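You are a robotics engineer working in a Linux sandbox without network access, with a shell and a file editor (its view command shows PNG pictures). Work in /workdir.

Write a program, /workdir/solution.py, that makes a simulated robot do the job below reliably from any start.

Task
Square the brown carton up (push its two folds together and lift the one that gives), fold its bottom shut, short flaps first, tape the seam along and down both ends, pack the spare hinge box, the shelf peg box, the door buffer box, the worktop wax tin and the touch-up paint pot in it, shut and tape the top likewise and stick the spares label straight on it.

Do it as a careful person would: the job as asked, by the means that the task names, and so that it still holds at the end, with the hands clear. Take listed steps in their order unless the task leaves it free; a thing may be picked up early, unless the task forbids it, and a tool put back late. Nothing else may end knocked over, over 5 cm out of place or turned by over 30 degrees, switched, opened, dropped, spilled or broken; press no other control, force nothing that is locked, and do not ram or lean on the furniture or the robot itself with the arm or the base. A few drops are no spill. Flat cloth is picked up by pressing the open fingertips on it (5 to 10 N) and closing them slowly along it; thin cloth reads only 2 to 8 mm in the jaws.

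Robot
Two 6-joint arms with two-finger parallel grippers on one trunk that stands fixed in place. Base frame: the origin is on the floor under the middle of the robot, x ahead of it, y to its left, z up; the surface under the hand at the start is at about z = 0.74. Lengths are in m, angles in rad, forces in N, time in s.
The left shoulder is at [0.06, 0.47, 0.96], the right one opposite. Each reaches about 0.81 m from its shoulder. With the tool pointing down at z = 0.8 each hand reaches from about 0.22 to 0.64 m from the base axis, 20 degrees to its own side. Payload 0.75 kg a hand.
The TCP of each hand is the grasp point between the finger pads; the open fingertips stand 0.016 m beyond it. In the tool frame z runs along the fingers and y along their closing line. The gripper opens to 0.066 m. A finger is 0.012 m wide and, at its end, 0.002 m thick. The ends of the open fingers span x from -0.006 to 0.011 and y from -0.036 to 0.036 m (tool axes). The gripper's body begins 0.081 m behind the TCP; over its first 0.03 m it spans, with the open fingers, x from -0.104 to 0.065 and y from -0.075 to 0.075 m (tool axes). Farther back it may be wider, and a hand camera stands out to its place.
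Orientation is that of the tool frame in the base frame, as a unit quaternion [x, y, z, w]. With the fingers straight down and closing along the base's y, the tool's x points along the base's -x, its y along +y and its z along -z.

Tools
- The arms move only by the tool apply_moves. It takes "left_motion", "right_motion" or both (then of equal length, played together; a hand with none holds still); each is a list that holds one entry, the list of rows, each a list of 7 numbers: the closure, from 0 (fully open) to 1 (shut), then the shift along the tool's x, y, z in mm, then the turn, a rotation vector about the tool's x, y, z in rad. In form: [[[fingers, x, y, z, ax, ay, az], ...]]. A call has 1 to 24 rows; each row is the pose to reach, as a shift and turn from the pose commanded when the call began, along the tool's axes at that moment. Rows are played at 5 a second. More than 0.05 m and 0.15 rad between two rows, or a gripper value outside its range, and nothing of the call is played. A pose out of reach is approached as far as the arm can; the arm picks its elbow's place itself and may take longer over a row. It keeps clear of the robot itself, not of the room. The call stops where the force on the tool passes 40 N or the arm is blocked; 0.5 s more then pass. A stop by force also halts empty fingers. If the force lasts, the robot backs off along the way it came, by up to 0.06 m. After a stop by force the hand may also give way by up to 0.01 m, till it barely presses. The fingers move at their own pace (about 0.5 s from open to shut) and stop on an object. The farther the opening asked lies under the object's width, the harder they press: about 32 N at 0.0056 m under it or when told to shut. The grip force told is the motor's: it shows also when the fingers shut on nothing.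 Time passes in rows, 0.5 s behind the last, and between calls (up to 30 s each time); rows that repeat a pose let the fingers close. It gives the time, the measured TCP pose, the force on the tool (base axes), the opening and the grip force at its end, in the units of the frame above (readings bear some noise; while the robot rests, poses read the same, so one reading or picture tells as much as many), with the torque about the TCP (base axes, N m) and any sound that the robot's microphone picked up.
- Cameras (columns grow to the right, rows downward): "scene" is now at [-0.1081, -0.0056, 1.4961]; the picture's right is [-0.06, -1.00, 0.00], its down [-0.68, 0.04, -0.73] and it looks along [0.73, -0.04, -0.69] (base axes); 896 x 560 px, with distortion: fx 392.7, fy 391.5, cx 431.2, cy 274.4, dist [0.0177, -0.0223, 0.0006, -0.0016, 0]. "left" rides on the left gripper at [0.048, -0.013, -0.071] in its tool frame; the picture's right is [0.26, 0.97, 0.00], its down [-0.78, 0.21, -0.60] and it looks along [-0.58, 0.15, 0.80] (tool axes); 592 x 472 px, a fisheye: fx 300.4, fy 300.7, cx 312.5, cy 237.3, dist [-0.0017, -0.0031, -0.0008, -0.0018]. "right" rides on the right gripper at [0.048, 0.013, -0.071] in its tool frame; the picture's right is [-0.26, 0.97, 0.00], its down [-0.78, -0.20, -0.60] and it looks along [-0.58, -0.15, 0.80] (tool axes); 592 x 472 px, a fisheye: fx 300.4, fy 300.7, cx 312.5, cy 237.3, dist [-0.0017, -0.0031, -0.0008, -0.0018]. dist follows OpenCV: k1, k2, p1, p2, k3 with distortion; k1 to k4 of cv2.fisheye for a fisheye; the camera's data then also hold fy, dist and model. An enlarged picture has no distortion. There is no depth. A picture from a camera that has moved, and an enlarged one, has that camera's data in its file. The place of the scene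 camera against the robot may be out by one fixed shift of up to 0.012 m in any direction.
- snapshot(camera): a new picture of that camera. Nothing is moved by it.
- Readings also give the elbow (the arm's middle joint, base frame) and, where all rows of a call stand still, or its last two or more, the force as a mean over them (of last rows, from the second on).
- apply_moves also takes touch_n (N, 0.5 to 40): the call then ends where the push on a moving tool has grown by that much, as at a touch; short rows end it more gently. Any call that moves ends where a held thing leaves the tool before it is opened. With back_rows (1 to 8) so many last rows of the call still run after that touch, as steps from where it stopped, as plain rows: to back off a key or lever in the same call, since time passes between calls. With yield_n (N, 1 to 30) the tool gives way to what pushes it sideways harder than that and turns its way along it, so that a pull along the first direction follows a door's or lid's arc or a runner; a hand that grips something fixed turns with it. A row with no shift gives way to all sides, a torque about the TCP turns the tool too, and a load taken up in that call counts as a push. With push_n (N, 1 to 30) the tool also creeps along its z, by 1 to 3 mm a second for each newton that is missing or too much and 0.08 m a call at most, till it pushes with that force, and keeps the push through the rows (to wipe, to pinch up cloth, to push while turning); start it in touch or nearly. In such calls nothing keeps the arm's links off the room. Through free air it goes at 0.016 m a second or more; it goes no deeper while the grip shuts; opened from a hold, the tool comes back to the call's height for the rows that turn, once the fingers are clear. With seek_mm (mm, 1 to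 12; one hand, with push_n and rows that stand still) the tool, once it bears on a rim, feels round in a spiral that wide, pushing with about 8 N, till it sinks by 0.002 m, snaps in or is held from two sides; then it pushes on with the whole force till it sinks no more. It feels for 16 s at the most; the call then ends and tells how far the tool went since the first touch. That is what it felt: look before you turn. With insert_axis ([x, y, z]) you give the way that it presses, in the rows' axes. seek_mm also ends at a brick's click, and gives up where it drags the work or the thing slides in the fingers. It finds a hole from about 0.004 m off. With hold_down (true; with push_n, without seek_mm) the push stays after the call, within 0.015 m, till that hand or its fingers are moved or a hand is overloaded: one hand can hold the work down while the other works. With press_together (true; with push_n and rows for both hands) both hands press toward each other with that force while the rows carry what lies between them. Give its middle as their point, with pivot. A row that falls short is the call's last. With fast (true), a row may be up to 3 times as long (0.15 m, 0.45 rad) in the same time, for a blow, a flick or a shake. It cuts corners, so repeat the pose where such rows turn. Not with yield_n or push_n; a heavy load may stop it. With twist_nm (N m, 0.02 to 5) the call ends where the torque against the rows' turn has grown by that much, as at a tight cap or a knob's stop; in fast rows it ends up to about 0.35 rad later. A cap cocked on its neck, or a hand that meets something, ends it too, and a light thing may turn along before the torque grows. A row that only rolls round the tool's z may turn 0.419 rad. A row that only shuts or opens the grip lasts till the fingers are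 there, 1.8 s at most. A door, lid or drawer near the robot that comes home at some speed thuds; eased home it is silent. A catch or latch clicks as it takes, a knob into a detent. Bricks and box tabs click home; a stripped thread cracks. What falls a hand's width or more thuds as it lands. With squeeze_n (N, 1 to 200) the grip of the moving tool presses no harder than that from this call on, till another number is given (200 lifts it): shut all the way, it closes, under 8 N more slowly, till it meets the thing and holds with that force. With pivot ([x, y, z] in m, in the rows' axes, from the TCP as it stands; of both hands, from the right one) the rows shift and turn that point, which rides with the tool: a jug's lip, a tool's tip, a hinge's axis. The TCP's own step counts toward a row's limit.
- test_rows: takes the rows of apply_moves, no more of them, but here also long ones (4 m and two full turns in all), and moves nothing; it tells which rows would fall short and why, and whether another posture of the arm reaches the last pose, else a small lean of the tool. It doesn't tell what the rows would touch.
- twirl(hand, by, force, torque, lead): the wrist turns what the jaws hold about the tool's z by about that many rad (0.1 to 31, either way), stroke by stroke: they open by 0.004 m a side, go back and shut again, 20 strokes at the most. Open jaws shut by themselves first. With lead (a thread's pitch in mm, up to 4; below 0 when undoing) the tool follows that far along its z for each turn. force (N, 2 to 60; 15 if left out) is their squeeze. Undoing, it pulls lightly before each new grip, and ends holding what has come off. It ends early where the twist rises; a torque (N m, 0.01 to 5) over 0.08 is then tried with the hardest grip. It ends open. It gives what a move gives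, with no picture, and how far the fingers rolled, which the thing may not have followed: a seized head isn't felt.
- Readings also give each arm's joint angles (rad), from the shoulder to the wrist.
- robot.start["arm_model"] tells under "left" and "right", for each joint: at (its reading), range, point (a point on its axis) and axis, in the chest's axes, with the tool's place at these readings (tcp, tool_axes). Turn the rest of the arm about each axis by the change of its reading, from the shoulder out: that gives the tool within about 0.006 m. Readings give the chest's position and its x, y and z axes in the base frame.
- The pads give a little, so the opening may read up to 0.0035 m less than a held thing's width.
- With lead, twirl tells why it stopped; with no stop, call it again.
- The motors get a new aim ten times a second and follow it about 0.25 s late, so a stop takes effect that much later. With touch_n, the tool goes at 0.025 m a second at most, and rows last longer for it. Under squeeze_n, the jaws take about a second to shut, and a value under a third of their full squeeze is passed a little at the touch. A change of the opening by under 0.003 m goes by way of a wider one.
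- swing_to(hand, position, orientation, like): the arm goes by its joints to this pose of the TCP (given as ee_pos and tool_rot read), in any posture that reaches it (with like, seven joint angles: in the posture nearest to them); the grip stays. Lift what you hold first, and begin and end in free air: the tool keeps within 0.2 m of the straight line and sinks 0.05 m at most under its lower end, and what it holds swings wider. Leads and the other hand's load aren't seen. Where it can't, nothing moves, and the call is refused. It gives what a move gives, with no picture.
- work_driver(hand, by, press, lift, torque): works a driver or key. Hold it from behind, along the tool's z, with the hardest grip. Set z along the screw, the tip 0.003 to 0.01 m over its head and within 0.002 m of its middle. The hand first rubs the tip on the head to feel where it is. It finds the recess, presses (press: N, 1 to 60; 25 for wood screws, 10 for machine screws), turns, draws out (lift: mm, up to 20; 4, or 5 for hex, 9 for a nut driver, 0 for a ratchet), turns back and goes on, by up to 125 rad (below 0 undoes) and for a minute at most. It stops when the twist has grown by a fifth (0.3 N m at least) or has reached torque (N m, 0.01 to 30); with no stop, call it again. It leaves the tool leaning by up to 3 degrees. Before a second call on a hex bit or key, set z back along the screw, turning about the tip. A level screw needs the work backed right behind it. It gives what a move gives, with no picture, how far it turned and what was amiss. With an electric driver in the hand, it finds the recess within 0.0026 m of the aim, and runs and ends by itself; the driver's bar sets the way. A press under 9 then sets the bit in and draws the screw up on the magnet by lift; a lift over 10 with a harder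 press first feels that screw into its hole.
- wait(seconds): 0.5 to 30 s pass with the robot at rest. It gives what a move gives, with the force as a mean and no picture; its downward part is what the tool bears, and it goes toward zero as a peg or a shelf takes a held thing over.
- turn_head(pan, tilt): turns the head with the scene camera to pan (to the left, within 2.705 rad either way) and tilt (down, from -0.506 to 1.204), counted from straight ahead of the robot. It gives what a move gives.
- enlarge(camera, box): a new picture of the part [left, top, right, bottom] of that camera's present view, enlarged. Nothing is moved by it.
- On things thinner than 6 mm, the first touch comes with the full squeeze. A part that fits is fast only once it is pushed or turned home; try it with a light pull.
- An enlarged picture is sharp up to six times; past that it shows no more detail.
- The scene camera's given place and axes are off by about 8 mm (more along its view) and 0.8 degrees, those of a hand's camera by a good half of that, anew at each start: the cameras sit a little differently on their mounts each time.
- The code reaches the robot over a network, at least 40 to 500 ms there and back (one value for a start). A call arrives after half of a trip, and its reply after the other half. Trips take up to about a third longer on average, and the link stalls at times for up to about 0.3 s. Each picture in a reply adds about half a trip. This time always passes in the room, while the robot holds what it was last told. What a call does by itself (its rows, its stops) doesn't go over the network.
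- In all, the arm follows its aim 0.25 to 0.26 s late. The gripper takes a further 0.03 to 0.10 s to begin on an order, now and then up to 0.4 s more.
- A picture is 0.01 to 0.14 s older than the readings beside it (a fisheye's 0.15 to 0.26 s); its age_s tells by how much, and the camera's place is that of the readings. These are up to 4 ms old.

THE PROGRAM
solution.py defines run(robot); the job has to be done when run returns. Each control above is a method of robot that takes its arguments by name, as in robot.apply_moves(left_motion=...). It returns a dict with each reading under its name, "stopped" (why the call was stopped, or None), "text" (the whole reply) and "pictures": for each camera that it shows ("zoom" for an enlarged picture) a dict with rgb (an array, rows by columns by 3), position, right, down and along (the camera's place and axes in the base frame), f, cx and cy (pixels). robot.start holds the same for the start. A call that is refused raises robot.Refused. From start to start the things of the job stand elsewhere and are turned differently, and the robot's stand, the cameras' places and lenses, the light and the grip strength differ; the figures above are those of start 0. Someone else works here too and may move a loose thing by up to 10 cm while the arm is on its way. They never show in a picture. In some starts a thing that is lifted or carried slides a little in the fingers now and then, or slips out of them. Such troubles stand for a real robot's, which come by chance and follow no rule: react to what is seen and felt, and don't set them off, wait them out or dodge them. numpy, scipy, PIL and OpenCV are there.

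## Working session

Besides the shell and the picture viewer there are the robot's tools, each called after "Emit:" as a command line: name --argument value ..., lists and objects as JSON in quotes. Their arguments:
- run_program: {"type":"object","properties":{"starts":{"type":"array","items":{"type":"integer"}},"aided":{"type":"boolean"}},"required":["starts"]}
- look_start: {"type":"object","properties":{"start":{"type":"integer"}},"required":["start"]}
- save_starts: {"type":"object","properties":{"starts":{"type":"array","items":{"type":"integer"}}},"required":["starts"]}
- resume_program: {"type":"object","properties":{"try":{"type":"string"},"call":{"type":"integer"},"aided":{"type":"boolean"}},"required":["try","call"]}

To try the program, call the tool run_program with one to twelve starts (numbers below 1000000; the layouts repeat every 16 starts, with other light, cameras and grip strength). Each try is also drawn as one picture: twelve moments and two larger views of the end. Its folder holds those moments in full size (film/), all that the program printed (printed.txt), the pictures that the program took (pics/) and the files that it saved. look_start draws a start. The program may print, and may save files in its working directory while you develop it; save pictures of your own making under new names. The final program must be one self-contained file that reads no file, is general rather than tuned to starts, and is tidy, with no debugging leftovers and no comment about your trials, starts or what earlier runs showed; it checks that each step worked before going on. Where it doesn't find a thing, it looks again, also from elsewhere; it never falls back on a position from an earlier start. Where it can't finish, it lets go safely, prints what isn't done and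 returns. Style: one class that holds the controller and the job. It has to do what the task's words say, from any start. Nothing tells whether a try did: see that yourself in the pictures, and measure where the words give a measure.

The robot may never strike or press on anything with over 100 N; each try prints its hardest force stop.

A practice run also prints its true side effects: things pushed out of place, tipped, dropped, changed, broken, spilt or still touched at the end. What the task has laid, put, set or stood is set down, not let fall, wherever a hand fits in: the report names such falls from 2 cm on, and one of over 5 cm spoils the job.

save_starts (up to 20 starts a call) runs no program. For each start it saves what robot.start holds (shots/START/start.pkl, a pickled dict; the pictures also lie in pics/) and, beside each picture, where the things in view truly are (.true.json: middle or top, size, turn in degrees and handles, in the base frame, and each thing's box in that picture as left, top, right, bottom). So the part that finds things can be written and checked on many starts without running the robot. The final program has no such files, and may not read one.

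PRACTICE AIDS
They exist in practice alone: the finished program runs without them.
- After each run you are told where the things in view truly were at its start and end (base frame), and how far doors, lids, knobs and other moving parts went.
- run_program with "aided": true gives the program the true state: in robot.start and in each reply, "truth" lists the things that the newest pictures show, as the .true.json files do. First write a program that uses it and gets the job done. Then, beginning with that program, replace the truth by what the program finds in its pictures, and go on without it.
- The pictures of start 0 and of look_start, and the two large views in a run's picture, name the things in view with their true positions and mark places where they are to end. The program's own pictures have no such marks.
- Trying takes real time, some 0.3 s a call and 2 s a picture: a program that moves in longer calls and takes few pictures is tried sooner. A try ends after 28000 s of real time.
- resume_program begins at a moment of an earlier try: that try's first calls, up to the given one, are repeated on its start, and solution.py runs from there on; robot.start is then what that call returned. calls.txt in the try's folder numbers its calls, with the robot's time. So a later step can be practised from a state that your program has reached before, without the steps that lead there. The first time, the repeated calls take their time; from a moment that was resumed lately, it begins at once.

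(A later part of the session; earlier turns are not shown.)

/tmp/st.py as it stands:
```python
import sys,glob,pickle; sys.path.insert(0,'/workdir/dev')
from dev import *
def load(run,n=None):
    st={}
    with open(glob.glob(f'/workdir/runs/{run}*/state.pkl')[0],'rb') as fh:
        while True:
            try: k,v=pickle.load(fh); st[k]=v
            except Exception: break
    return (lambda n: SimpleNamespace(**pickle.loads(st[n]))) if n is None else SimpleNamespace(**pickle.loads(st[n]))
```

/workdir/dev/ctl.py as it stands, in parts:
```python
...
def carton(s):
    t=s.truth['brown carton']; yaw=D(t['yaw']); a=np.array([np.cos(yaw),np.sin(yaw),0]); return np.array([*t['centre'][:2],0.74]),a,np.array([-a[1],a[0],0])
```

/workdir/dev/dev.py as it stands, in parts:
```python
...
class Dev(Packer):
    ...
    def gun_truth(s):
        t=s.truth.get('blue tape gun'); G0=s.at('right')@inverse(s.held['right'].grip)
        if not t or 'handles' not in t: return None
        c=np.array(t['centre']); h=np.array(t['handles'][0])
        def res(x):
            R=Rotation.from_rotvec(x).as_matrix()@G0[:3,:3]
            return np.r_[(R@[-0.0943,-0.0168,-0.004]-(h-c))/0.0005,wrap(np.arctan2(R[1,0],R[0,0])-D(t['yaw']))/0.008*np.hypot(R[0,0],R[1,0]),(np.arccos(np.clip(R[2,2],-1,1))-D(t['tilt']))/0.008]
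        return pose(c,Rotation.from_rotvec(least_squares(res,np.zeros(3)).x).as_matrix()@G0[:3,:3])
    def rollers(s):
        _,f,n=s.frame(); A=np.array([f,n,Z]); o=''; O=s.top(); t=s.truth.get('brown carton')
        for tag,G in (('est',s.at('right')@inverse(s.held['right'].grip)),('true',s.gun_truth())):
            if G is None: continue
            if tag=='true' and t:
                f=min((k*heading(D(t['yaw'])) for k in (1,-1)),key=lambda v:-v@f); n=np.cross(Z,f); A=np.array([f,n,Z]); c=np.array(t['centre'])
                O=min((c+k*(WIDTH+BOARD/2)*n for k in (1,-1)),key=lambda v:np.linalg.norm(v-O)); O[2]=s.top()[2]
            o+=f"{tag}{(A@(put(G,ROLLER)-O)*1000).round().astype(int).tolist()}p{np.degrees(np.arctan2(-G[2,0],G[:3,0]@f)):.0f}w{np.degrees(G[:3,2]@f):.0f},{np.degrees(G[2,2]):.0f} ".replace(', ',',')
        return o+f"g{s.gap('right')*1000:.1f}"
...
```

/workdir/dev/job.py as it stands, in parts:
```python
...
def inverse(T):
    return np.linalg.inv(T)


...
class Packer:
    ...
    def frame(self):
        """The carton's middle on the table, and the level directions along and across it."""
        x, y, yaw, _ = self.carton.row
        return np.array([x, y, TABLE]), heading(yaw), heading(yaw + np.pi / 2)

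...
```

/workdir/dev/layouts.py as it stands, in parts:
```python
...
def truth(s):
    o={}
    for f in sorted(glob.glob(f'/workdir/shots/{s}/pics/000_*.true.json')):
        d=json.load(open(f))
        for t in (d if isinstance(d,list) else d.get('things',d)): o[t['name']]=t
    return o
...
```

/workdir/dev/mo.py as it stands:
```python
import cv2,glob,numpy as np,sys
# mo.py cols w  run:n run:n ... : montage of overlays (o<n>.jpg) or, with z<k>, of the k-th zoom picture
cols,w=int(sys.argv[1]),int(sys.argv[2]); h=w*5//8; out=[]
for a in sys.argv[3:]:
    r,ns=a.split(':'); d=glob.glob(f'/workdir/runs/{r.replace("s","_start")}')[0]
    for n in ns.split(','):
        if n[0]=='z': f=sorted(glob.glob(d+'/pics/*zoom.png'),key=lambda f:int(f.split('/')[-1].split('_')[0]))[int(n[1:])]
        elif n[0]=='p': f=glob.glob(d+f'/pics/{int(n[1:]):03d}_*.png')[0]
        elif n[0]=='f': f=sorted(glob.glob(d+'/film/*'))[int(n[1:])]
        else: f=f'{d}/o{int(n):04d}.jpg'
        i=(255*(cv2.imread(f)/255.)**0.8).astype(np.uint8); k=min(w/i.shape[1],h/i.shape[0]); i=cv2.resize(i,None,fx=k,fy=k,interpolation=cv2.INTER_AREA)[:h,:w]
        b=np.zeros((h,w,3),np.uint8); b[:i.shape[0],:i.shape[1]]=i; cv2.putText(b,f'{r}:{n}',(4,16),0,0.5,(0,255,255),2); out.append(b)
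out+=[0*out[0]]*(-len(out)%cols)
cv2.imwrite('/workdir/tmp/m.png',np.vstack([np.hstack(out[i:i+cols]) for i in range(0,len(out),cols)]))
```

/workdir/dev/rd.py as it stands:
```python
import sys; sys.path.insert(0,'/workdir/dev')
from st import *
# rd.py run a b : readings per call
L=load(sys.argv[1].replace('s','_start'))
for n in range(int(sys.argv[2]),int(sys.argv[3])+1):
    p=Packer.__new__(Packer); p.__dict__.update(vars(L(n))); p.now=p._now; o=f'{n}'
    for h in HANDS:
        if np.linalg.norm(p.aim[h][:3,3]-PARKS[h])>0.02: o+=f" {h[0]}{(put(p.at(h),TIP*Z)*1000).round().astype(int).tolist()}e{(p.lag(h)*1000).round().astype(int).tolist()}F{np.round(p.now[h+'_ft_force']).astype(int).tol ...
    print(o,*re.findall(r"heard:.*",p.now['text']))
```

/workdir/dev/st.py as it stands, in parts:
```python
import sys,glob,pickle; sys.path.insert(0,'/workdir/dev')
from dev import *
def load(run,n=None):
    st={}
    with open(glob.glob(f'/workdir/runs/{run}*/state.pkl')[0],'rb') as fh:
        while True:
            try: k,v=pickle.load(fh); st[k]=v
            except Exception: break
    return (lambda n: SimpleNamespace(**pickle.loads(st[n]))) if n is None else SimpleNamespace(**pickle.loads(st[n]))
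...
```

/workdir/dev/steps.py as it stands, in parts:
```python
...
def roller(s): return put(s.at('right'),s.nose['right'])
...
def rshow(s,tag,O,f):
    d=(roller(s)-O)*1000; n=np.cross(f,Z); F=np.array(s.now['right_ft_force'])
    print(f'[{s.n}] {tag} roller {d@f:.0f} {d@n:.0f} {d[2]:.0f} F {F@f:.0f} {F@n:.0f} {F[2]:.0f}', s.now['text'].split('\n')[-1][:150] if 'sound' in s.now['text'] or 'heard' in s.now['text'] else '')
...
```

```bash
cd /workdir; cat src/60_carton.py
```

```text
    # ---- seeing the carton ----

    def frame(self):
        """The carton's middle on the table, and the level directions along and across it."""
        x, y, yaw, _ = self.carton.row
        return np.array([x, y, TABLE]), heading(yaw), heading(yaw + np.pi / 2)

    def faces(self):
        return carton_faces(self.carton.upper, self.carton.lower)

    def solid(self):
        return carton_points(self.faces(), [self.carton.row], self.carton.height)[0]

    def note_carton(self):
        """Enter the carton's body, its contents and its upper flaps among the things to keep clear of."""
        solid, level = self.solid(), flat([0, 0, 0], self.carton.row[2])
        body = put(inverse(level), (solid if self.carton.height is None else solid[np.r_[:8, 16:24]]).reshape(-1, 3))
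        self.things["carton"] = (along(level, (body.min(axis=0) + body.max(axis=0)) / 2), np.ptp(body, axis=0) / 2)
        self.things.update({name: (self.berth(name), GOODS[name][1] / 2) for name in self.packed})
        for name, face in zip(FLAPS, solid[8:16:2]):
            self.things.pop(name, None)
            if self.carton.height is not None:
                run, rise = face[1] - face[0], face[3] - face[0]
                self.things[name] = (tool(face.mean(axis=0), run, rise), np.array([0.002, FLAP / 2, np.linalg.norm(run) / 2]))

    def see_carton(self, shifted=0.012, turned_by=4, sheared=0, bent=(0, 0, 0, 0), least=0.2):
        """Fit the carton and its upper flaps anew, within so much of where they are thought to be; gives the view."""
        points = self.solid().reshape(-1, 3)
        middle = (points.min(axis=0) + points.max(axis=0)) / 2
        view = self.look(middle, 0.25 + shifted)
        spread = [shifted, shifted, rad(turned_by), rad(sheared) + 1e-4]
        row, fit = fit_carton(view, self.faces(), self.carton.row, self.carton.height, spread)
        if self.carton.height is None and row[3] < rad(12):
            row, fit = fit_carton(view, self.faces(), [*row[:3], FLAT], None, [0.012, 0.012, 0.05, 1e-4])
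            row[3] = FLAT
        if any(bent):
            for k in np.flatnonzero(bent):
                bends = self.carton.upper[k] + rad(np.arange(-bent[k], bent[k] + 1, 1.5))
                bends = bends[(bends > rad(-75)) & (bends < rad(110))]
                self.carton.upper[k] = (fit_long_flap if k % 2 else fit_short_flap)(view, self.carton, row, k, bends)
            row, fit = fit_carton(view, self.faces(), row, self.carton.height, np.minimum(spread, [0.008, 0.008, 0.05, 0.07]))
        if fit < least:
            raise Trouble("the carton is not as it should be")
        self.carton.row = row
        self.note_carton()
        return view

    def find_carton(self, bent=(0, 0, 0, 0)):
        """With the hands away, look for the carton where it should be and, if it is not plainly there, all round."""
        self.note_carton()
        self.park()
        carton = self.carton
        loose = max(*carton.upper, *carton.lower) < rad(70)
        with suppress(Trouble):
            return self.see_carton(0.03, 10, 12 if loose else 4, bent, least=0.28)
        view = self.look([*carton.row[:2], TABLE + 0.08], 0.42)
        angles = carton.row[3:] if not loose else rad([45, 68, 91, 114] if carton.height else [2, 24, 46, 68])
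        fits = [fit_carton(view, self.faces(), [*carton.row[:3], angle], carton.height, [0.12, 0.12, rad(40), rad(12 if loose else 4)])
                for angle in angles]
        before, carton.row = carton.row, max(fits, key=lambda fit: fit[1])[0]
        try:
            return self.see_carton(0.012, 4, 6, bent)
        except Trouble:
            carton.row = before
            raise

    # ---- moving the carton ----

    def together(self, paths, push):
        """The hands meet the carton at the second poses of their paths, take it along and leave it for the last."""
        if not paths:
            raise Trouble("the carton is out of reach")
        for hand, path in paths.items():
            self.travel(hand, path)
        self.see_carton(0.006, 2)
        push = {hand: np.broadcast_to(push[hand], (len(path) - 2, 3)) for hand, path in paths.items()}
        self.move({hand: path[1] for hand, path in paths.items()}, step=0.005)
        self.move({hand: path[1:-1] for hand, path in paths.items()}, step=0.012, turn=0.06, push=push)
        self.move({hand: path[-2:] for hand, path in paths.items()}, step=0.01)

    def pinch(self, frames, spins, turns, dips, force):
        """Press the long walls between the hands, and take the point between them through frames, spinning it.

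        Open jaws that face their wall keep it from turning; a hand that has to come at a slant presses with shut ones.
        """
        paths, push, moving = {}, {}, ("carton", *FLAPS, *HANDS, *self.packed)
        for hand, side in zip(HANDS, (1, -1)):
            choices, wall = [], side * (WIDTH + BOARD) * Y
            for turn, dip, roll in product(turns, dips, (1, -1)):
                way = heading(side * rad(turn - 90))
                T = tip(wall, way, roll * np.cross(Z, way))
                path = [F @ turned(turned(T, np.cross(Z, way), rad(dip) * np.cos(spin) ** 3, wall), Y, spin, wall)
                        for F, spin in zip(frames, spins)]
                choices.append([shift(path[0], side * 0.03 * frames[0][:3, 1])] + path + [shift(path[-1], side * 0.03 * frames[-1][:3, 1])])
            try:
                paths[hand], self.closure[hand] = self.choose(hand, choices[:2 * len(dips)], 0, moving, near=0.012), 0.0
            except NoRoom:
                if len(turns) == 1:
                    raise
                paths[hand], self.closure[hand] = self.choose(hand, choices, 1, moving, near=0.012), 1.0
            push[hand] = [-side * force * F[:3, 1] for F in frames]
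        self.together(paths, push)

    def slide(self, place, yaw, within=0.012):
        """Slide the standing carton to a place."""
        for _ in range(4):
            z = max(self.carton.height - 0.025, UPRIGHT + 0.005)
            here, goal = flat([*self.carton.row[:2], z], self.carton.row[2]), flat([*place[:2], z], yaw)
            if steps(here, goal, within, 6 * within) == 1:
                return
            self.pinch([between(here, goal, t) for t in np.linspace(0, 1, 5)], np.zeros(5), (0, 25, 45), (25, 35, 45), 5)
            self.carton.row[:3] = *place[:2], yaw
            self.find_carton()
        raise Trouble("the carton does not follow the hands")

    def turn_over(self):
        """Lift the carton between the hands, turn it end over end and stand it on its taped bottom."""
        middle, yaw = self.frame()[0], self.carton.row[2]
        heights = [INVERTED - 0.028, *[0.935] * 9, UPRIGHT + 0.04, UPRIGHT + 0.027]
        frames, spins = [flat([*middle[:2], z], yaw) for z in heights], np.r_[0, np.linspace(0, np.pi, 9), np.pi, np.pi]
        try:
            self.pinch(frames, spins, (0,), (18, 26), 11)
        except NoRoom:
            self.pinch(frames, -spins, (0,), (18, 26), 11)
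        self.carton.height, self.carton.row[3] = UPRIGHT, np.pi - self.carton.row[3]
        self.carton.upper, self.carton.lower = self.carton.lower, self.carton.upper
        self.find_carton((10, 10, 10, 10))

    # ---- squaring it up ----

    def stopping_paths(self, middle, yaw):
        """For a lying carton there, the choices for the hand that stops its left fold."""
        a, b = heading(yaw), heading(yaw + np.pi / 2)
        stops = []
        for turn, dip, roll in product((0, 15, 30), (50, 53), (1, -1)):
            way = heading(yaw + rad(turn))
            T = resting(tip(middle - 0.14 * a - 0.035 * b, dipped(way, dip), roll * way), TABLE, 0)
            stops.append([shift(T, 0.04 * Z), T, shift(T, 0.016 * a)])
        return stops

    def pressing_paths(self, middle, yaw, angle):
        """The choices for the hand that pushes the right fold toward the left one and lifts it.

        A flat fold gives only if it is pushed between its two layers. Later the fingers steepen, to keep the tube from tipping.
        """
        a, b = heading(yaw), heading(yaw + np.pi / 2)
        turns, under = np.linspace(angle, rad(96), 12), 0.002 if angle == FLAT else 0.012
        folds = [middle + (LENGTH + 0.173 * np.cos(t)) * a - 0.035 * b + (BOARD + 0.166 * np.sin(t) - under) * Z for t in turns]
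        arcs = [[resting(tip(fold, dipped(way, np.interp(t, rad([20, 65]), [dip, 78])), roll * way), fold[2], 0) for fold, t in zip(folds, turns)]
                for way, dip, roll in product((-a, -heading(yaw - rad(20))), (58, 66), (1, -1))]
        return [[shift(arc[0], 0.016 * a + 0.04 * Z), shift(arc[0], 0.016 * a - 0.008 * Z)] + arc for arc in arcs]

    def raising_paths(self, middle, yaw, angle):
        """The choices for taking the lying tube by a short flap and standing it on end; hung by the left one, it opens further."""
        a, b = heading(yaw), heading(yaw + np.pi / 2)
        wall = np.array([np.cos(angle), 0, np.sin(angle)])
        lying = pose(middle + BOARD * Z, np.column_stack([a, b, Z]))
        f, n = heading(WORK_YAW), heading(WORK_YAW + np.pi / 2)
        standing = pose(WORK + WIDTH * n + (INVERTED - TABLE) * Z, np.column_stack([-f, -Z, -n]))
        lying, standing = along(lying, WIDTH * wall), along(standing, WIDTH * wall)
        roof, balls = (pose(WIDTH * wall), np.array([LENGTH, INVERTED - TABLE, BOARD / 2])), hand_balls(0.55)
        grips = [(-1, up, slant) for slant, up in product((42, 50, 58), (0.05, 0.035, 0.02))]
        grips += [(1, up, slant) for slant, up in product((42, 50), (0, -0.012, -0.025))]
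        paths = []
        for (side, up, slant), roll, swing in product(grips, (-1, 1), (0.4, 0, -0.4)):
            fingers = np.cos(rad(slant)) * Y - np.sin(rad(slant)) * wall
            grip = tool([side * (LENGTH + BOARD / 2), -0.115, 0] + up * wall, fingers, roll * np.cross(Y, wall))
            clear = shift(grip, 0.03 * wall - 0.04 * Y)
            if all((box_distance(*roof, put(between(grip, clear, t), balls[:, :3])) > balls[:, 3]).all() for t in (0, 0.3, 0.6)):
                way, end = [lying, shift(lying, 0.03 * Z)], turned(standing, Z, rad(12) * (side < 0), WORK + WIDTH * n + LENGTH * f)
                for t, z in zip(np.linspace(0, 1, 7)[1:], (0.9, 0.92, 0.925, 0.925, 0.92, 0.895)):
                    T = between(lying, end, t)
                    way.append(shift(turned(T, Z, swing * np.sin(np.pi * t), T[:3, 3]), (z - T[2, 3]) * Z))
                paths.append([lying @ clear] + [T @ grip for T in way + [end]] + [end @ clear])
        return paths

    def rate_site(self, middle, yaw):
        """How well the flat carton could be squared up there."""
        sheet = put(flat(middle, yaw), np.mgrid[-0.12:0.291:0.041, -0.135:0.136:0.045, 0.01:1].reshape(3, -1).T)
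        if min(box_distance(*box, sheet).min() for name, box in self.things.items() if name != "carton") < 0.008:
            return -1.0
        if sheet[:, 0].min() < self.edge:
            return -1.0
        worst = 1.0
        for hand, closure, paths in (("left", 1, self.stopping_paths(middle, yaw)), ("right", 1, self.pressing_paths(middle, yaw, FLAT)),
                                     ("right", 0.55, self.raising_paths(middle, yaw, rad(39)))):
            best = -1.0
            for path in paths:
                best = max(best, self.rate(hand, path, closure, ("carton", *HANDS), 0.012))
                if best >= worst:
                    break
            worst = min(worst, best)
            if worst < 0.3:
                break
        return worst

    def best_site(self):
        """The best place for squaring the carton up, and its rating; sites straight before the robot come first."""
        sites = product(np.arange(0.39, 0.53, 0.01), np.arange(-0.21, -0.03, 0.02), (-99, -92, -85, -78, -71))
        best, most = None, 0.3
        for x, y, yaw in sorted(sites, key=lambda site: np.linalg.norm(np.subtract(site, (0.46, -0.13, -81)) / (1, 1.5, 400))):
            score = self.rate_site(np.array([x, y, TABLE]), rad(yaw))
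            if score > most + 0.02:
                best, most = flat([x, y, TABLE], rad(yaw)), score
            if most > 0.92:
                break
        if best is None:
            raise Trouble("there is no room to open the carton")
        return best, most

    def lay_ready(self):
        """Slide the flat carton to where both hands can work on it."""
        goal, score = self.best_site()
        for count in range(5):
            here = flat(self.frame()[0], self.carton.row[2])
            if self.rate_site(here[:3, 3], yaw_of(here)) > score * (0.9 - 0.12 * count):
                return
            paths = {}
            for hand, x, z, side in (("left", -0.09, 0.0085, 1), ("right", 0.125, 0.013, -1)):
                touches = [resting(tip([x, 0, 0], dipped(heading(way), dip), roll * heading(way + np.pi / 2)), z, 0)
                           for dip, way, roll in product((75, 60, 45, 35), rad([60 - 35 * side, 90 - 35 * side]), (1, -1))]
                with suppress(Trouble):
                    paths[hand] = self.choose(hand, [[shift(here @ T, 0.04 * Z), here @ T, goal @ T, shift(goal @ T, 0.04 * Z)]
                                                     for T in touches], 1, ("carton", *HANDS), near=0.012)
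            self.closure.update(left=1.0, right=1.0)
            self.together(paths, {hand: -7 * Z for hand in paths})
            self.carton.row[:3] = *goal[:2, 3], yaw_of(goal)
            self.find_carton()

    def push_folds(self):
        """Push the two folds together and lift the right one, till the tube is square."""
        (middle, a, _), (yaw, angle), paths = self.frame(), self.carton.row[2:], {}
        for hand, choices in (("left", self.stopping_paths(middle, yaw)), ("right", self.pressing_paths(middle, yaw, angle))):
            paths[hand] = self.choose(hand, choices, 1, ("carton", *HANDS), near=0.012)
            self.closure[hand] = 1.0
            self.travel(hand, paths[hand])
        self.see_carton(0.006, 2, 3)
        for hand in HANDS if angle == FLAT else ["left"]:
            T = resting(paths[hand][1], TABLE, 0)
            self.touch_table(hand, T)
            paths[hand] = [shift(P, np.clip(self.at(hand)[2, 3] - T[2, 3], -0.006, 0.004) * Z) for P in paths[hand]]
        paths["right"][1] = shift(paths["right"][1], 0.008 * Z)
        self.move({hand: [path[1], between(*path[1:3], 0.5)] for hand, path in paths.items()}, step=0.004, push={"left": -2 * Z})
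        stop, arc = paths["left"][2], [shift(T, -self.lag("right")[2] * Z) for T in paths["right"][2:]]
        self.move({"left": stop, "right": arc[0]}, step=0.004, push={"left": -2 * Z})
        if angle == FLAT:
            self.move({"left": stop, "right": arc[0]}, push={"left": 9 * a - 9 * Z, "right": -9 * a})
            stop, arc = shift(stop, self.lag("left") @ a * a), [shift(T, self.lag("right") @ a * a) for T in arc]
        softness = max(GIVE @ (levers(hand, self.q[hand], put(self.aim[hand], TIP * Z)) @ a) ** 2 for hand in HANDS)
        forces = np.interp(np.linspace(angle, rad(96), 12), rad([20, 33, 48, 65]), [min(23, FARTHEST_LEAD / softness), 18, 11, 6])
        for part, step in ((slice(1, 4), 0.003), (slice(4, 12), 0.006)):
            self.move({"left": ([stop] * 12)[part], "right": arc[part]}, step=step,
                      push={"left": np.outer(forces[part], a) - 9 * Z, "right": np.outer(forces[part], -a)})
        self.move({"left": [stop] * 3, "right": arc[-3:-8:-2]}, step=0.01, push={"left": -3 * Z})
        self.move({"left": paths["left"][1::-1], "right": [shift(arc[-7], 0.045 * a), shift(arc[-7], 0.06 * a + 0.04 * Z)]}, step=0.01)
        self.carton.row[3] = rad(42)
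        self.find_carton()
        if self.carton.row[3] < rad(32):
            raise Trouble("the carton has not opened far enough")

    def stand_up(self):
        """Take the tube by a flap and stand it on its top."""
        angle = self.carton.row[3] + rad(6)
        path = self.choose("right", self.raising_paths(self.frame()[0], *self.carton.row[2:]), 0.55, ("carton",), near=0.012)
        self.closure["right"] = 0.55
        self.travel("right", path)
        self.see_carton(0.006, 2, 3)
        self.go("right", path[1], step=0.01)
        self.grip(1, "right")
        self.see_carton(0.006, 2, 5)
        if self.gap("right") < 0.0008:
            raise Trouble("the flap is not in the jaws")
        self.go("right", path[2:-2], step=0.02, turn=0.07)
        self.go("right", path[-2], step=0.005)
        wanted = WORK + WIDTH * (heading(WORK_YAW + np.pi / 2) - heading(WORK_YAW + angle))
        self.carton.row, self.carton.height = np.array([*wanted[:2], WORK_YAW, angle]), INVERTED
        self.grip(0.55, "right")
        self.go("right", path[-1], step=0.012)
        self.find_carton()
```

View /workdir/tmp/m.png

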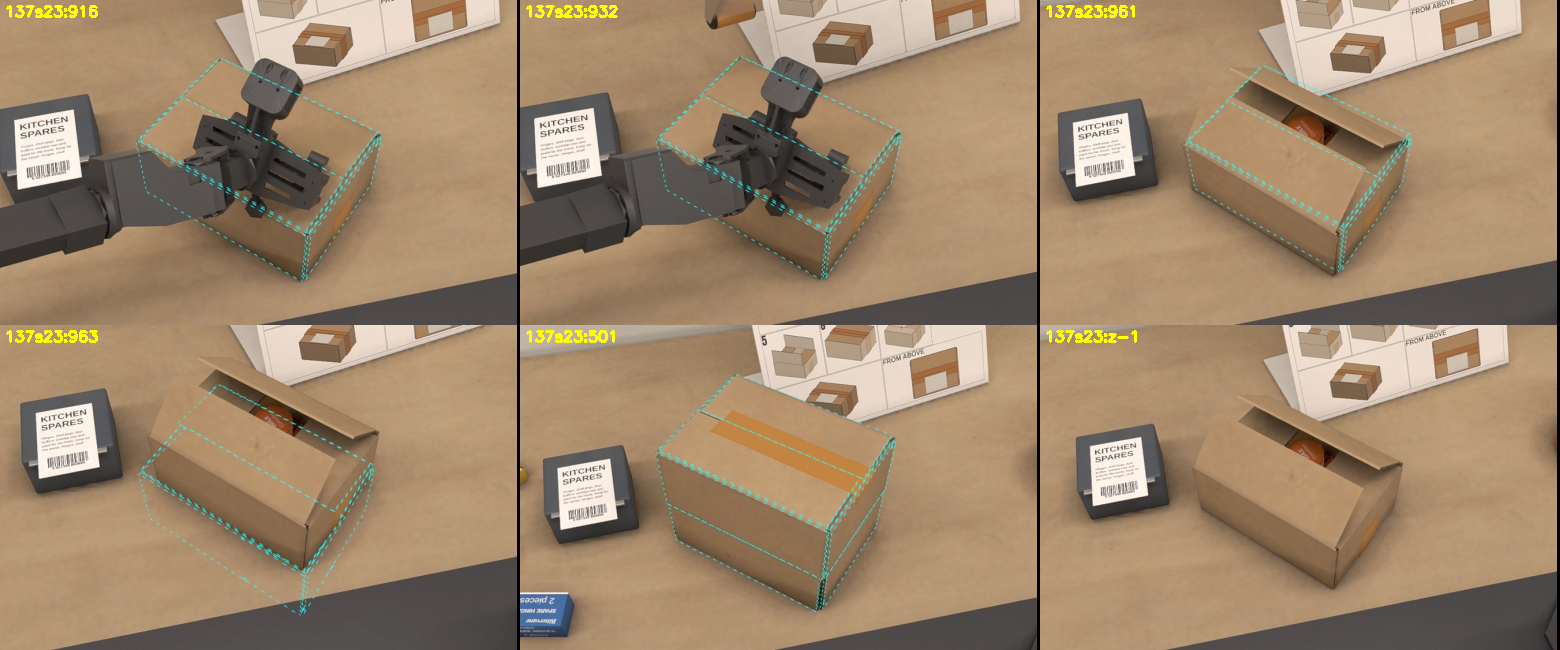

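```bash
cd /workdir; export OMP_NUM_THREADS=1; cat > /tmp/tp.py <<'E'
import sys; sys.path.insert(0,'/workdir/dev')
from st import *
import glob
for d in sorted(glob.glob('/workdir/runs/13[67]_start*')):
    run=d.split('/')[-1]; log=open(d+'/log.txt').read()
    ns=[int(x) for x in re.findall(r'== take_gun  \[(\d+)\]',log)]
    if not ns: continue
    L=load(run+'/' if False else run) if False else None
    st={}
    with open(d+'/state.pkl','rb') as fh:
        while True:
            try: k,v=pickle.load(fh); st[k]=v
            except Exception: break
    def P(n):
        p=Dev.__new__(Dev); p.__dict__.update(pickle.loads(st[n])); p.now=p._now; return p
    for n in ns:
        p=P(n); G=p.at('right')@inverse(p.held['right'].grip); Gt=p.gun_truth()
        t=p.truth.get('brown carton'); 
        e=None if Gt is None else (G[:3,:3].T@(put(Gt,ROLLER)-put(G,ROLLER))*1000).round().astype(int).tolist()
        g=p.held['right'].grip; dip=np.degrees(np.arctan2(-g[2,2],g[0,2]))
        o=f"{run[2:3]}s{run.split('start')[1]:3}{n:4} {'I' if p.carton.height>0.85 else 'U'} gripz{np.degrees(np.arctan2(g[2,2],g[0,2])):.0f} x{g[0,3]*1000:.0f} err{e} gap{p.gap('right')*1000:.1f}"
        k=n+1; snd=[]
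        while k in st and k<n+16:
            q=P(k); 
            if 'right' not in q.held: break
            h=' '.join(re.findall(r'heard: (.*)',q.now['text'])).replace('rip','r').replace(', ','').replace('snap','S')
            if q.push['left'][2]<-20 and np.linalg.norm(q.lag('right'))>0.03 and not snd:
                _,f,nn=q.frame(); R=put(q.at('right')@inverse(q.held['right'].grip),ROLLER)-q.top(); F=np.array(q.now['right_ft_force'])
                o+=f" roller({R@f*1000:.0f},{R[2]*1000:.0f}) F({F@f:.0f},{F[2]:.0f})"
                snd.append(h or '-')
            elif snd: snd.append(h or '-')
            k+=1
        print(o,' '.join(snd[:9]))
E
python3 /tmp/tp.py
```

```text
6s10  374 I gripz-27 x-80 err[-1, -1, -2] gap21.8 roller(120,-31) F(7,-5) r r - - rr r rr rr -
6s12  486 I gripz-36 x-80 err[-1, 0, -14] gap21.5 roller(121,-29) F(9,-3) r rrr r - rr rr r S -
6s14  469 I gripz-28 x-80 err[-4, 0, -2] gap21.6 roller(120,-36) F(9,-3) r rr r - - rrr r r S
6s14  820 U gripz-28 x-82 err[-3, 1, -1] gap21.9 roller(121,-36) F(8,-4) r rrr r - - rr rr - S
6s6   425 I gripz-29 x-77 err[-2, 3, 0] gap21.8 roller(121,-31) F(8,-4) r rr - - rr rr r S -
6s6   807 U gripz-30 x-81 err[-4, 2, 0] gap21.9 roller(120,-35) F(9,-4) rr rr r - - rrr r r S
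6s8   432 I gripz-30 x-79 err[1, -1, 0] gap21.7 roller(121,-31) F(9,-3) r rr - - rrr rr r S -
7s18  355 I gripz-29 x-78 err[-3, -4, 3] gap21.5 roller(120,-31) F(8,-4) r rrr r - rrr r r S -
7s18  704 U gripz-28 x-79 err[-3, -5, 2] gap21.5 roller(123,-29) F(10,-5) rr rr r - rr rr r S -
7s21  400 I gripz-29 x-79 err[2, 3, 3] gap21.8 roller(123,-29) F(11,-3) r rrr - - rrr r r S -
7s21  789 U gripz-30 x-78 err[4, 4, 5] gap21.8 roller(123,-33) F(10,-5) r rrr - - rrr rr r S -
7s23  475 I gripz-50 x-66 err[-3, -5, 2] gap21.9 roller(124,-30) F(5,-6) r Sr - - rrr rr r S -
7s23  543 I gripz-49 x-65 err[-3, -1, 3] gap21.8 roller(124,-28) F(7,-6) r rrr - - rr rr rr S -
7s23  931 U gripz-40 x-81 err[-3, -3, 2] gap21.6 roller(120,-31) F(8,-4) - - - - - - - - -
7s25  508 I gripz-26 x-80 err[-1, -3, -3] gap21.8 roller(121,-32) F(9,-3) r rr - - rrr rr r S -
7s25  881 U gripz-28 x-79 err[1, 1, -2] gap22.0 roller(122,-31) F(9,-3) r rrr - - rrr rr rSr S -
7s26  332 I gripz-29 x-80 err[-3, -2, -4] gap21.6 roller(120,-36) F(9,-3) r rr r - - rrr r r S
7s26  751 U gripz-28 x-79 err[-1, 3, -2] gap21.7 roller(117,-34) F(8,-4) r rrr r - rrr rr r S -
7s27  379 I gripz-30 x-82 err[0, -5, 4] gap21.7 roller(122,-32) F(9,-2) r rr r - rr rr r S -
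7s27  744 U gripz-31 x-83 err[0, -2, 2] gap21.6 roller(124,-27) F(10,-5) rr rr - - rrr rr r S -
7s28  486 I gripz-36 x-74 err[0, -2, -14] gap21.9 roller(122,-31) F(10,-3) r rrr - - rrr rr r S -
7s29  381 I gripz-30 x-77 err[3, 0, 1] gap21.6 roller(126,-30) F(10,-3) r rrr r - rr rr r S -
7s29  766 U gripz-29 x-78 err[3, 0, 4] gap21.8 roller(125,-29) F(11,-5) r rrr - - rrrr rr r S -
7s30  353 I gripz-29 x-78 err[-2, 3, 0] gap21.8 roller(122,-32) F(9,-3) r rrr r - rrr r r S -
7s30  699 U gripz-29 x-81 err[-2, 2, 0] gap21.7 roller(124,-33) F(11,-5) r rrr r - - rrr r r S
7s31  414 I gripz-28 x-86 err[-7, -5, -3] gap21.5 roller(120,-36) F(7,-4) r - - S - - - - -
7s31  476 I gripz-30 x-82 err[-7, -2, -4] gap21.6 roller(118,-37) F(7,-4) - r - - - rrr rr r S
```

```bash
cd /workdir; export OMP_NUM_THREADS=1; python3 dev/rd.py 137s31 414 428 | cut -c1-200;  python3 dev/rd.py 137s31 478 493| cut -c1-200; grep -n "^\[43[0-9]\]\|^\[4[4-9][0-9]\]" runs/137_start31/log.txt | cut -c1-150; cat runs/137_start31/printed.txt | cut -c1-200; python3 dev/mo.py 3 520 137s31:439,z-1,f-1 137s25:z-1,f-1,f-2
```

```text
414 l[380,-187,934]e[-2,2,-3]F[0,-1,15]P[0,0,-16] r[410,-163,1172]e[2,-2,3]F[0,0,-3]P[0,0,0]
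415 l[380,-187,934]e[-2,2,-3]F[0,-1,15]P[0,0,-16] r[410,-163,1172]e[2,-2,3]F[0,0,-3]P[0,0,0]
416 l[380,-186,933]e[-2,2,-4]F[-1,-2,16]P[0,0,-16] r[438,-63,1177]e[0,-1,3]F[-4,-2,-7]P[0,0,0]
417 l[380,-186,934]e[-2,3,-2]F[-1,0,22]P[0,0,-22] r[438,-64,1177]e[0,-1,3]F[-4,-2,-6]P[0,0,0]
418 l[380,-186,934]e[-2,3,-2]F[-1,-1,21]P[0,0,-22] r[433,-80,1102]e[64,81,-35]F[5,5,-4]P[0,0,-7] heard: rip
419 l[380,-186,934]e[-2,3,-3]F[-1,-1,22]P[0,0,-22] r[374,-153,1138]e[6,8,0]F[3,2,4]P[0,0,-7]
420 l[379,-186,934]e[-4,2,-3]F[-2,-1,22]P[0,0,-22] r[368,-159,1139]e[1,1,1]F[4,4,4]P[0,0,-7]
421 l[369,-114,944]e[-5,-2,2]F[-1,-1,2]P[0,0,0] r[368,-164,1135]e[0,-3,-2]F[1,1,1]P[0,0,-7] heard: snap
422 l[372,-107,934]e[-2,4,-2]F[0,-2,24]P[0,0,-24] r[368,-164,1135]e[0,-3,-2]F[1,1,2]P[0,0,-7]
423 l[372,-107,933]e[-2,4,-3]F[0,-2,26]P[0,0,-24] r[272,-260,1116]e[75,80,-71]F[2,0,1]P[0,0,0]
424 l[371,-107,934]e[-2,5,-2]F[-1,-2,27]P[0,0,-24] r[189,-347,1075]e[-10,-9,-116]F[1,0,-3]P[0,0,0]
425 l[371,-106,934]e[-2,5,-2]F[-1,-1,26]P[0,0,-24] r[208,-331,1042]e[9,7,-147]F[-2,-1,-5]P[0,0,0]
426 l[372,-106,934]e[-1,6,-2]F[0,-2,26]P[0,0,-24] r[202,-339,1169]e[5,1,-18]F[0,0,-5]P[0,0,0]
427 l[372,-106,934]e[-1,6,-2]F[0,-2,26]P[0,0,-24] r[199,-341,1187]e[2,0,0]F[-1,0,-6]P[0,0,0]
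428 l[353,-89,974]e[1,1,-3]F[1,-3,0]P[0,0,0] r[199,-341,1187]e[3,-1,0]F[0,1,-6]P[0,0,0]
478 l[383,-185,934]e[2,4,-3]F[-1,-2,17]P[0,0,-16] r[436,-61,1174]e[-1,-1,3]F[-4,-4,-7]P[0,0,0]
479 l[384,-185,934]e[2,4,-2]F[2,-3,23]P[0,0,-22] r[436,-61,1174]e[0,-1,4]F[-3,-2,-7]P[0,0,0]
480 l[382,-185,933]e[1,4,-3]F[0,-3,23]P[0,0,-22] r[430,-79,1099]e[63,80,-35]F[6,4,-4]P[0,0,-7]
481 l[383,-184,933]e[2,5,-3]F[-2,-2,24]P[0,0,-22] r[368,-156,1138]e[2,3,3]F[4,4,6]P[0,0,-7] heard: rip
482 l[380,-186,933]e[-1,3,-3]F[-2,-3,22]P[0,0,-22] r[365,-159,1138]e[-1,0,3]F[4,3,6]P[0,0,-7]
483 l[375,-111,942]e[3,1,0]F[0,0,1]P[0,0,0] r[363,-161,1137]e[-3,-2,2]F[1,1,4]P[0,0,-7]
484 l[374,-106,934]e[3,6,-2]F[1,-1,27]P[0,0,-24] r[363,-162,1137]e[-3,-3,2]F[1,0,4]P[0,0,-7]
485 l[374,-105,933]e[2,6,-3]F[0,-2,27]P[0,0,-24] r[269,-259,1118]e[72,80,-67]F[1,2,3]P[0,0,0] heard: rip, rip, rip
486 l[374,-105,935]e[2,6,-2]F[0,0,26]P[0,0,-24] r[184,-353,1069]e[-15,-16,-119]F[1,0,-3]P[0,0,0] heard: rip, rip
487 l[374,-105,934]e[2,6,-3]F[0,-1,27]P[0,0,-24] r[213,-326,1052]e[15,12,-134]F[-2,-1,-5]P[0,0,0] heard: rip
488 l[375,-104,934]e[3,7,-2]F[0,-2,26]P[0,0,-24] r[200,-341,1184]e[3,-1,0]F[-1,0,-5]P[0,0,0] heard: snap
489 l[354,-88,971]e[4,3,-5]F[1,-4,-1]P[0,0,0] r[200,-342,1185]e[3,-2,0]F[1,0,-5]P[0,0,0]
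490 l[353,-88,972]e[3,3,-4]F[0,1,0]P[0,0,0] r[463,-608,1006]e[54,66,161]F[-1,0,0]P[0,0,0] heard: thud
491 l[350,-89,980]e[0,2,4]F[0,0,-1]P[0,0,0] r[463,-608,1007]e[0,0,0]F[0,1,0]P[0,0,0]
492 l[350,-90,981]e[0,1,4]F[0,0,-2]P[0,0,0] r[464,-609,1012]e[1,-1,5]F[-1,0,-1]P[0,0,0]
493 l[350,-89,982]e[0,1,6]F[0,0,-2]P[0,0,0] r[437,-636,1050]e[2,2,10]F[0,0,-2]P[0,0,0]
65:[430] trim r [ 2. -3.  4.] 1 [-1. -1. -1.] 1.04
66:[439] C 0.406 -0.147 46 88 f0.31 e3,-2,-1 wNone t90 |90/- 90/- 90/- 90/-
67:[439] Drawing back, because the tape does not lie along the whole seam. shut_and_tape:2005 tape_seam:1795
68:[449] C 0.406 -0.146 46 88 f0.31 e3,-2,-1 wNone t90 |90/- 90/- 90/- 90/-
74:[451] trim l [-3. -2.  2.] 1 [2. 0. 0.] 0.6
75:[453] trim r [-1.  4. -3.] 1 [-1. -0. -3.] 1.35
76:[455] C 0.406 -0.147 46 88 f0.30 e3,-2,-1 w88.0 t90 |90/93 52/54 90/93 52/53
77:[460] C 0.406 -0.148 47 88 f0.34 e4,-2,-0 w88.2 t90 |90/93 90/87 90/93 90/90
78:[465] C 0.404 -0.146 47 88 f0.34 e2,-1,-0 w88.2 t90 |90/93 90/88 90/96 90/90
82:[477] C 0.404 -0.146 47 88 f0.33 e2,-2,-0 w88.2 t90 |90/93 90/88 90/96 90/90
83:[491] Drawing back, because something has slipped out of the jaws. shut_and_tape:2005 tape_seam:1792 return_gun:1758 set_down:1129 travel:831
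84:[498] trim r [ 2. -0.  8.] 1 [-1. -0. -3.] 1.69
[207] Drawing back, because something has slipped out of the jaws. clear_away:1188 shift_good:1157 set_down:1132
[439] Drawing back, because the tape does not lie along the whole seam. shut_and_tape:2005 tape_seam:1795
[491] Drawing back, because something has slipped out of the jaws. shut_and_tape:2005 tape_seam:1792 return_gun:1758 set_down:1129 travel:831
[520] Drawing back, because the tape gun is not to be seen. survey:981 find_gun:1076 search:1030
[543] Drawing back, because the tape gun is not to be seen. survey:981 find_gun:1076 search:1030
[547] Stopped because the tape gun is not to be seen. survey:981 find_gun:1076 search:1030
1218s real
```

View /workdir/tmp/m.png

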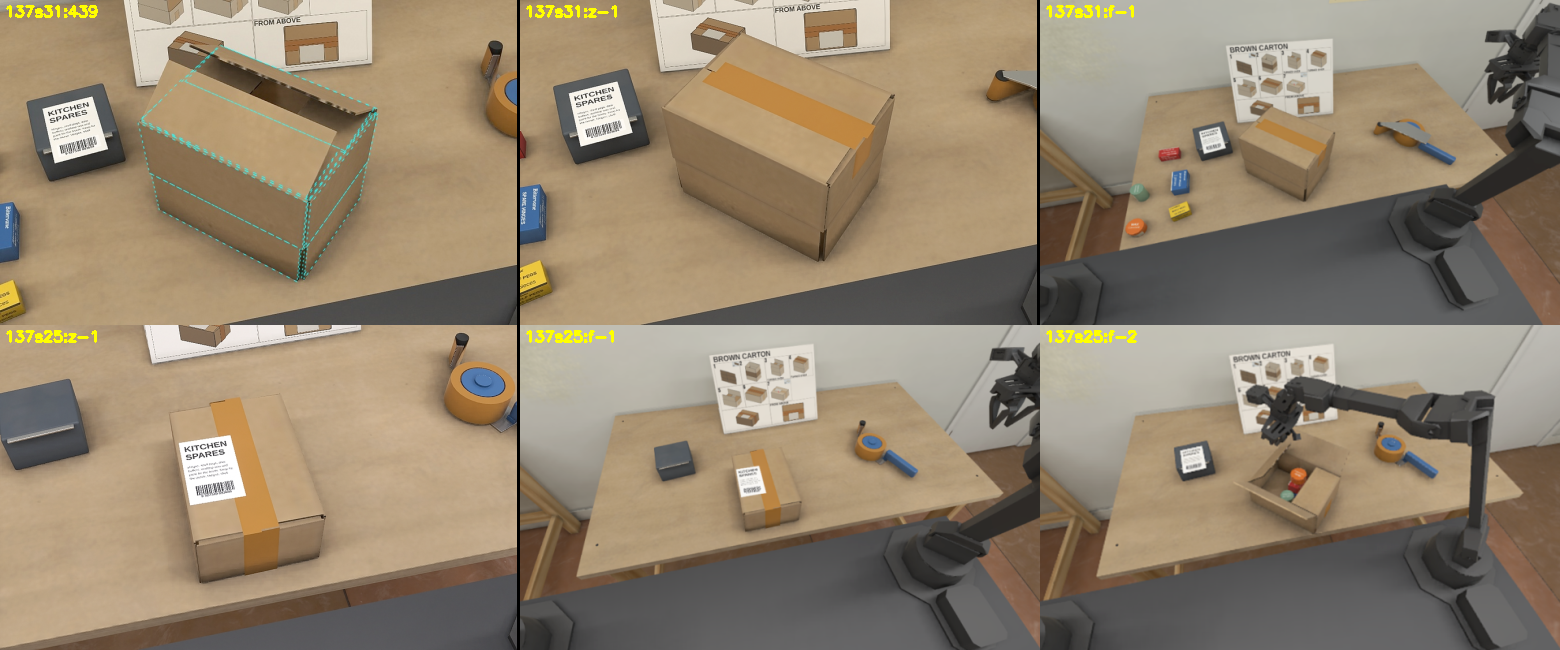

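```bash
cd /workdir; sed -n '488,494p' runs/137_start31/calls.txt | cut -c1-250; cat src/50_goods.py
```

```text
488 1018.7 s apply_moves
489 1020.9 s apply_moves
490 1025.6 s apply_moves
491 1026.5 s apply_moves
492 1027.7 s apply_moves
493 1029.3 s apply_moves
494 1030.5 s apply_moves

    # ---- the goods ----

    def grips(self, good, depth=0.022, leans=None):
        """Tool poses in the frame of a good that hold it across its short side, leaning ahead and aside."""
        leans = leans or [(lean, aside) for aside in (0, 14, -14) for lean in (0, 15, -15, 30, -30, 42, -42, 52, -52)]
        yaws = rad(np.arange(0, 360, 20)) if good.round else (0, np.pi)
        height = max(good.size[2] / 2 - depth, 0.007 - good.size[2] / 2)
        grips = []
        for (lean, aside), yaw in product(leans, yaws):
            end = height * Z + 0.007 * np.tan(rad(lean)) * heading(yaw)
            T = along(tip(end, dipped(heading(yaw), 90 - lean), heading(yaw + np.pi / 2)), [-0.003, 0, 0])
            grips.append(turned(T, heading(yaw), rad(aside), height * Z))
        return grips

    def way_to(self, hand, name, grips):
        """The way down to a good by the best of some grips, and the closure of the jaws for it."""
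        good = self.goods[name]
        opening = max(0, 1 - (good.size[1] + 0.018) / JAW)
        paths = [[shift(T, 0.045 * Z), T] for T in (good.T @ grip for grip in grips)]
        return self.choose(hand, paths, opening, (name, *HANDS), near=0.012), opening

    def pick(self, hand, name, grips):
        """Lift a good by the best of some grips; gives the grip."""
        good = self.goods[name]
        (above, T), opening = self.way_to(hand, name, grips)
        self.closure[hand] = opening
        self.travel(hand, [above, T])
        if not still_there(self.look(good.T[:3, 3], 0.1), GOODS[name][0], put(good.T, good.corners)):
            raise Trouble(f"the {name} has moved")
        for height in (good.size[2] / 2, 0):
            self.go(hand, shift(T, height * Z), step=0.008)
            if self.lag(hand)[2] > 0.005:
                raise Trouble(f"the fingers came down on the {name}")
        self.grip(1, hand)
        if abs(self.gap(hand) + 0.0015 - good.size[1]) > 0.006:
            self.grip(opening, hand)
            raise Trouble(f"the {name} is not in the jaws")
        grip = inverse(good.T) @ T
        del self.things[name]
        self.held[hand] = SimpleNamespace(name=name, home=T, opening=opening)
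        self.load[hand] = (0.8, np.array([[*inverse(grip)[:3, 3], np.linalg.norm(good.size[:2]) / 2]]))
        self.go(hand, above, step=0.015)
        return grip

    def set_down(self, hand, path):
        """Bring what a hand holds along a path to rest, let go, and go back the same way."""
        self.travel(hand, path)
        if self.gap(hand) < 0.01:
            raise Slip(f"the {self.held[hand].name} has slipped out")
        self.go(hand, path[1:-1] + [shift(path[-1], 0.012 * Z)], step=0.015)
        self.go(hand, shift(path[-1], -0.002 * Z), step=0.004)
        del self.load[hand]
        self.grip(self.held.pop(hand).opening, hand)
        self.go(hand, path[-2::-1], step=0.015)

    def free_spots(self, name, xs, ys):
        """Places on the table with room for a good and for fingers round it, the roomiest first."""
        spots = np.array([(x, y, TABLE + self.goods[name].size[2] / 2) for y in ys for x in xs
                          if x > self.edge + 0.05 and y < self.left_edge - 0.045])
        room = np.min([box_distance(*box, spots) for other, box in self.things.items() if other != name], axis=0)
        order = np.argsort(-np.minimum(room, 0.085), kind="stable")
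        return spots[order[room[order] > 0.05]][:12]

    def shift_good(self, hand, name, goals):
        """Carry a good to one of some poses on the table."""
        good = self.goods[name]
        grip = self.pick(hand, name, self.grips(good))
        goals = [T @ grip for T in goals]
        balls = self.load.pop(hand)
        try:
            path = self.choose(hand, [[shift(T, 0.045 * Z), T] for T in goals], self.held[hand].opening, near=0.012)
        finally:
            self.load[hand] = balls
        good.T = path[-1] @ inverse(grip)
        self.set_down(hand, path)
        self.things[name] = (good.T, good.size / 2)

    def free_good(self, name):
        """Draw a good away from its neighbours with a fingertip on its top."""
        good = self.find_good(name)
        middle, near = good.T[:3, 3], np.arange(-0.06, 0.061, 0.015)
        touches = [resting(tip(middle, dipped(heading(yaw), dip), roll * heading(yaw + np.pi / 2)), middle[2] + good.size[2] / 2, 0)
                   for dip, yaw, roll in product((75, 60, 45), rad([45, -45, 90, 0, -90]), (1, -1))]
        hand = "left" if middle[1] > 0.03 else "right"
        path = self.choose(hand, [[shift(T, 0.04 * Z), T, shift(T, spot - middle), shift(T, spot - middle + 0.04 * Z)]
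                                  for spot in self.free_spots(name, middle[0] + near, middle[1] + near)[:4] for T in touches],
                           1, (name,), near=0.008)
        self.closure[hand] = 1.0
        self.travel(hand, path)
        self.go(hand, [path[1], *path[1:], path[3]], step=0.006, push=np.outer([0, -5, -5, 0, 0], Z))
        self.park(hand)

    def clear_away(self, name):
        """Stand a good to the left of where the carton is worked on."""

        def places(xs, ys):
            return [flat(spot, yaw) for spot in self.free_spots(name, xs, ys) for yaw in rad(np.arange(0, 360, 45))]

        good = self.find_good(name)
        if good.T[1, 3] - good.size[0] / 2 > 0.1:
            return
        try:
            self.way_to("left", name, self.grips(good))
        except NoRoom:
            self.park("left")
            self.shift_good("right", name, places(np.arange(0.27, 0.44, 0.02), (0.04, 0.02, 0.06, 0, 0.08, -0.02)))
            self.park("right")
            self.find_good(name)
        self.shift_good("left", name, places(np.arange(0.28, 0.62, 0.02), np.arange(0.19, 0.47, 0.02)))

    def clear_table(self):
        """Clear all goods away, from the left on; one that is hemmed in waits for the others."""
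        waiting = sorted((name for name in GOODS if name not in self.packed), key=lambda name: -self.goods[name].T[1, 3])
        for turn in range(4):
            for name in list(waiting):
                with suppress(NoRoom):
                    if turn > 1:
                        self.free_good(name)
                    self.attempt(self.clear_away, name)
                    waiting.remove(name)
        self.park()
```

```bash
cd /workdir; export OMP_NUM_THREADS=1; cat > /tmp/sl.py <<'E'
import sys; sys.path.insert(0,'/workdir/dev')
from st import *
import glob
for d in sorted(glob.glob('/workdir/runs/13[5-9]_start*')+glob.glob('/workdir/runs/1[4-9]?_start*')):
    run=d.split('/')[-1]
    if not os.path.exists(d+'/state.pkl'): continue
    st={}
    with open(d+'/state.pkl','rb') as fh:
        while True:
            try: k,v=pickle.load(fh); st[k]=v
            except Exception: break
    S={k:pickle.loads(v) for k,v in st.items()}; since={}; lifts=0; o=''
    for k in sorted(S):
        s=S[k]; now=s['_now']
        for h in HANDS:
            if h in s['held'] and h not in since: since[h]=(k,now['clock']); lifts+=1
            if h not in s['held']: since.pop(h,None)
        if 'left the tool' in (now.get('stopped') or '') and s['held'] and S.get(k-1,s)['_now']['clock']!=now['clock']:
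            for h,v in s['held'].items():
                o+=f" | [{k}] {h[0]} {v.name[:9]} lift#{lifts} {now['clock']-since[h][1]:.0f}s z{now[h+'_ee_pos'][2]:.2f} gaps {[round(S[j]['_now'][h+'_finger_gap']*1000) for j in range(k-3,k+1)]}"
    print(run[2:3],run.split('start')[1],f'n={max(S)} lifts={lifts}',o)
E
python3 /tmp/sl.py
```

```text
Traceback (most recent call last):
  File "/tmp/sl.py", line 14, in <module>
    s=S[k]; now=s['_now']
                ~^^^^^^^^
KeyError: '_now'
```

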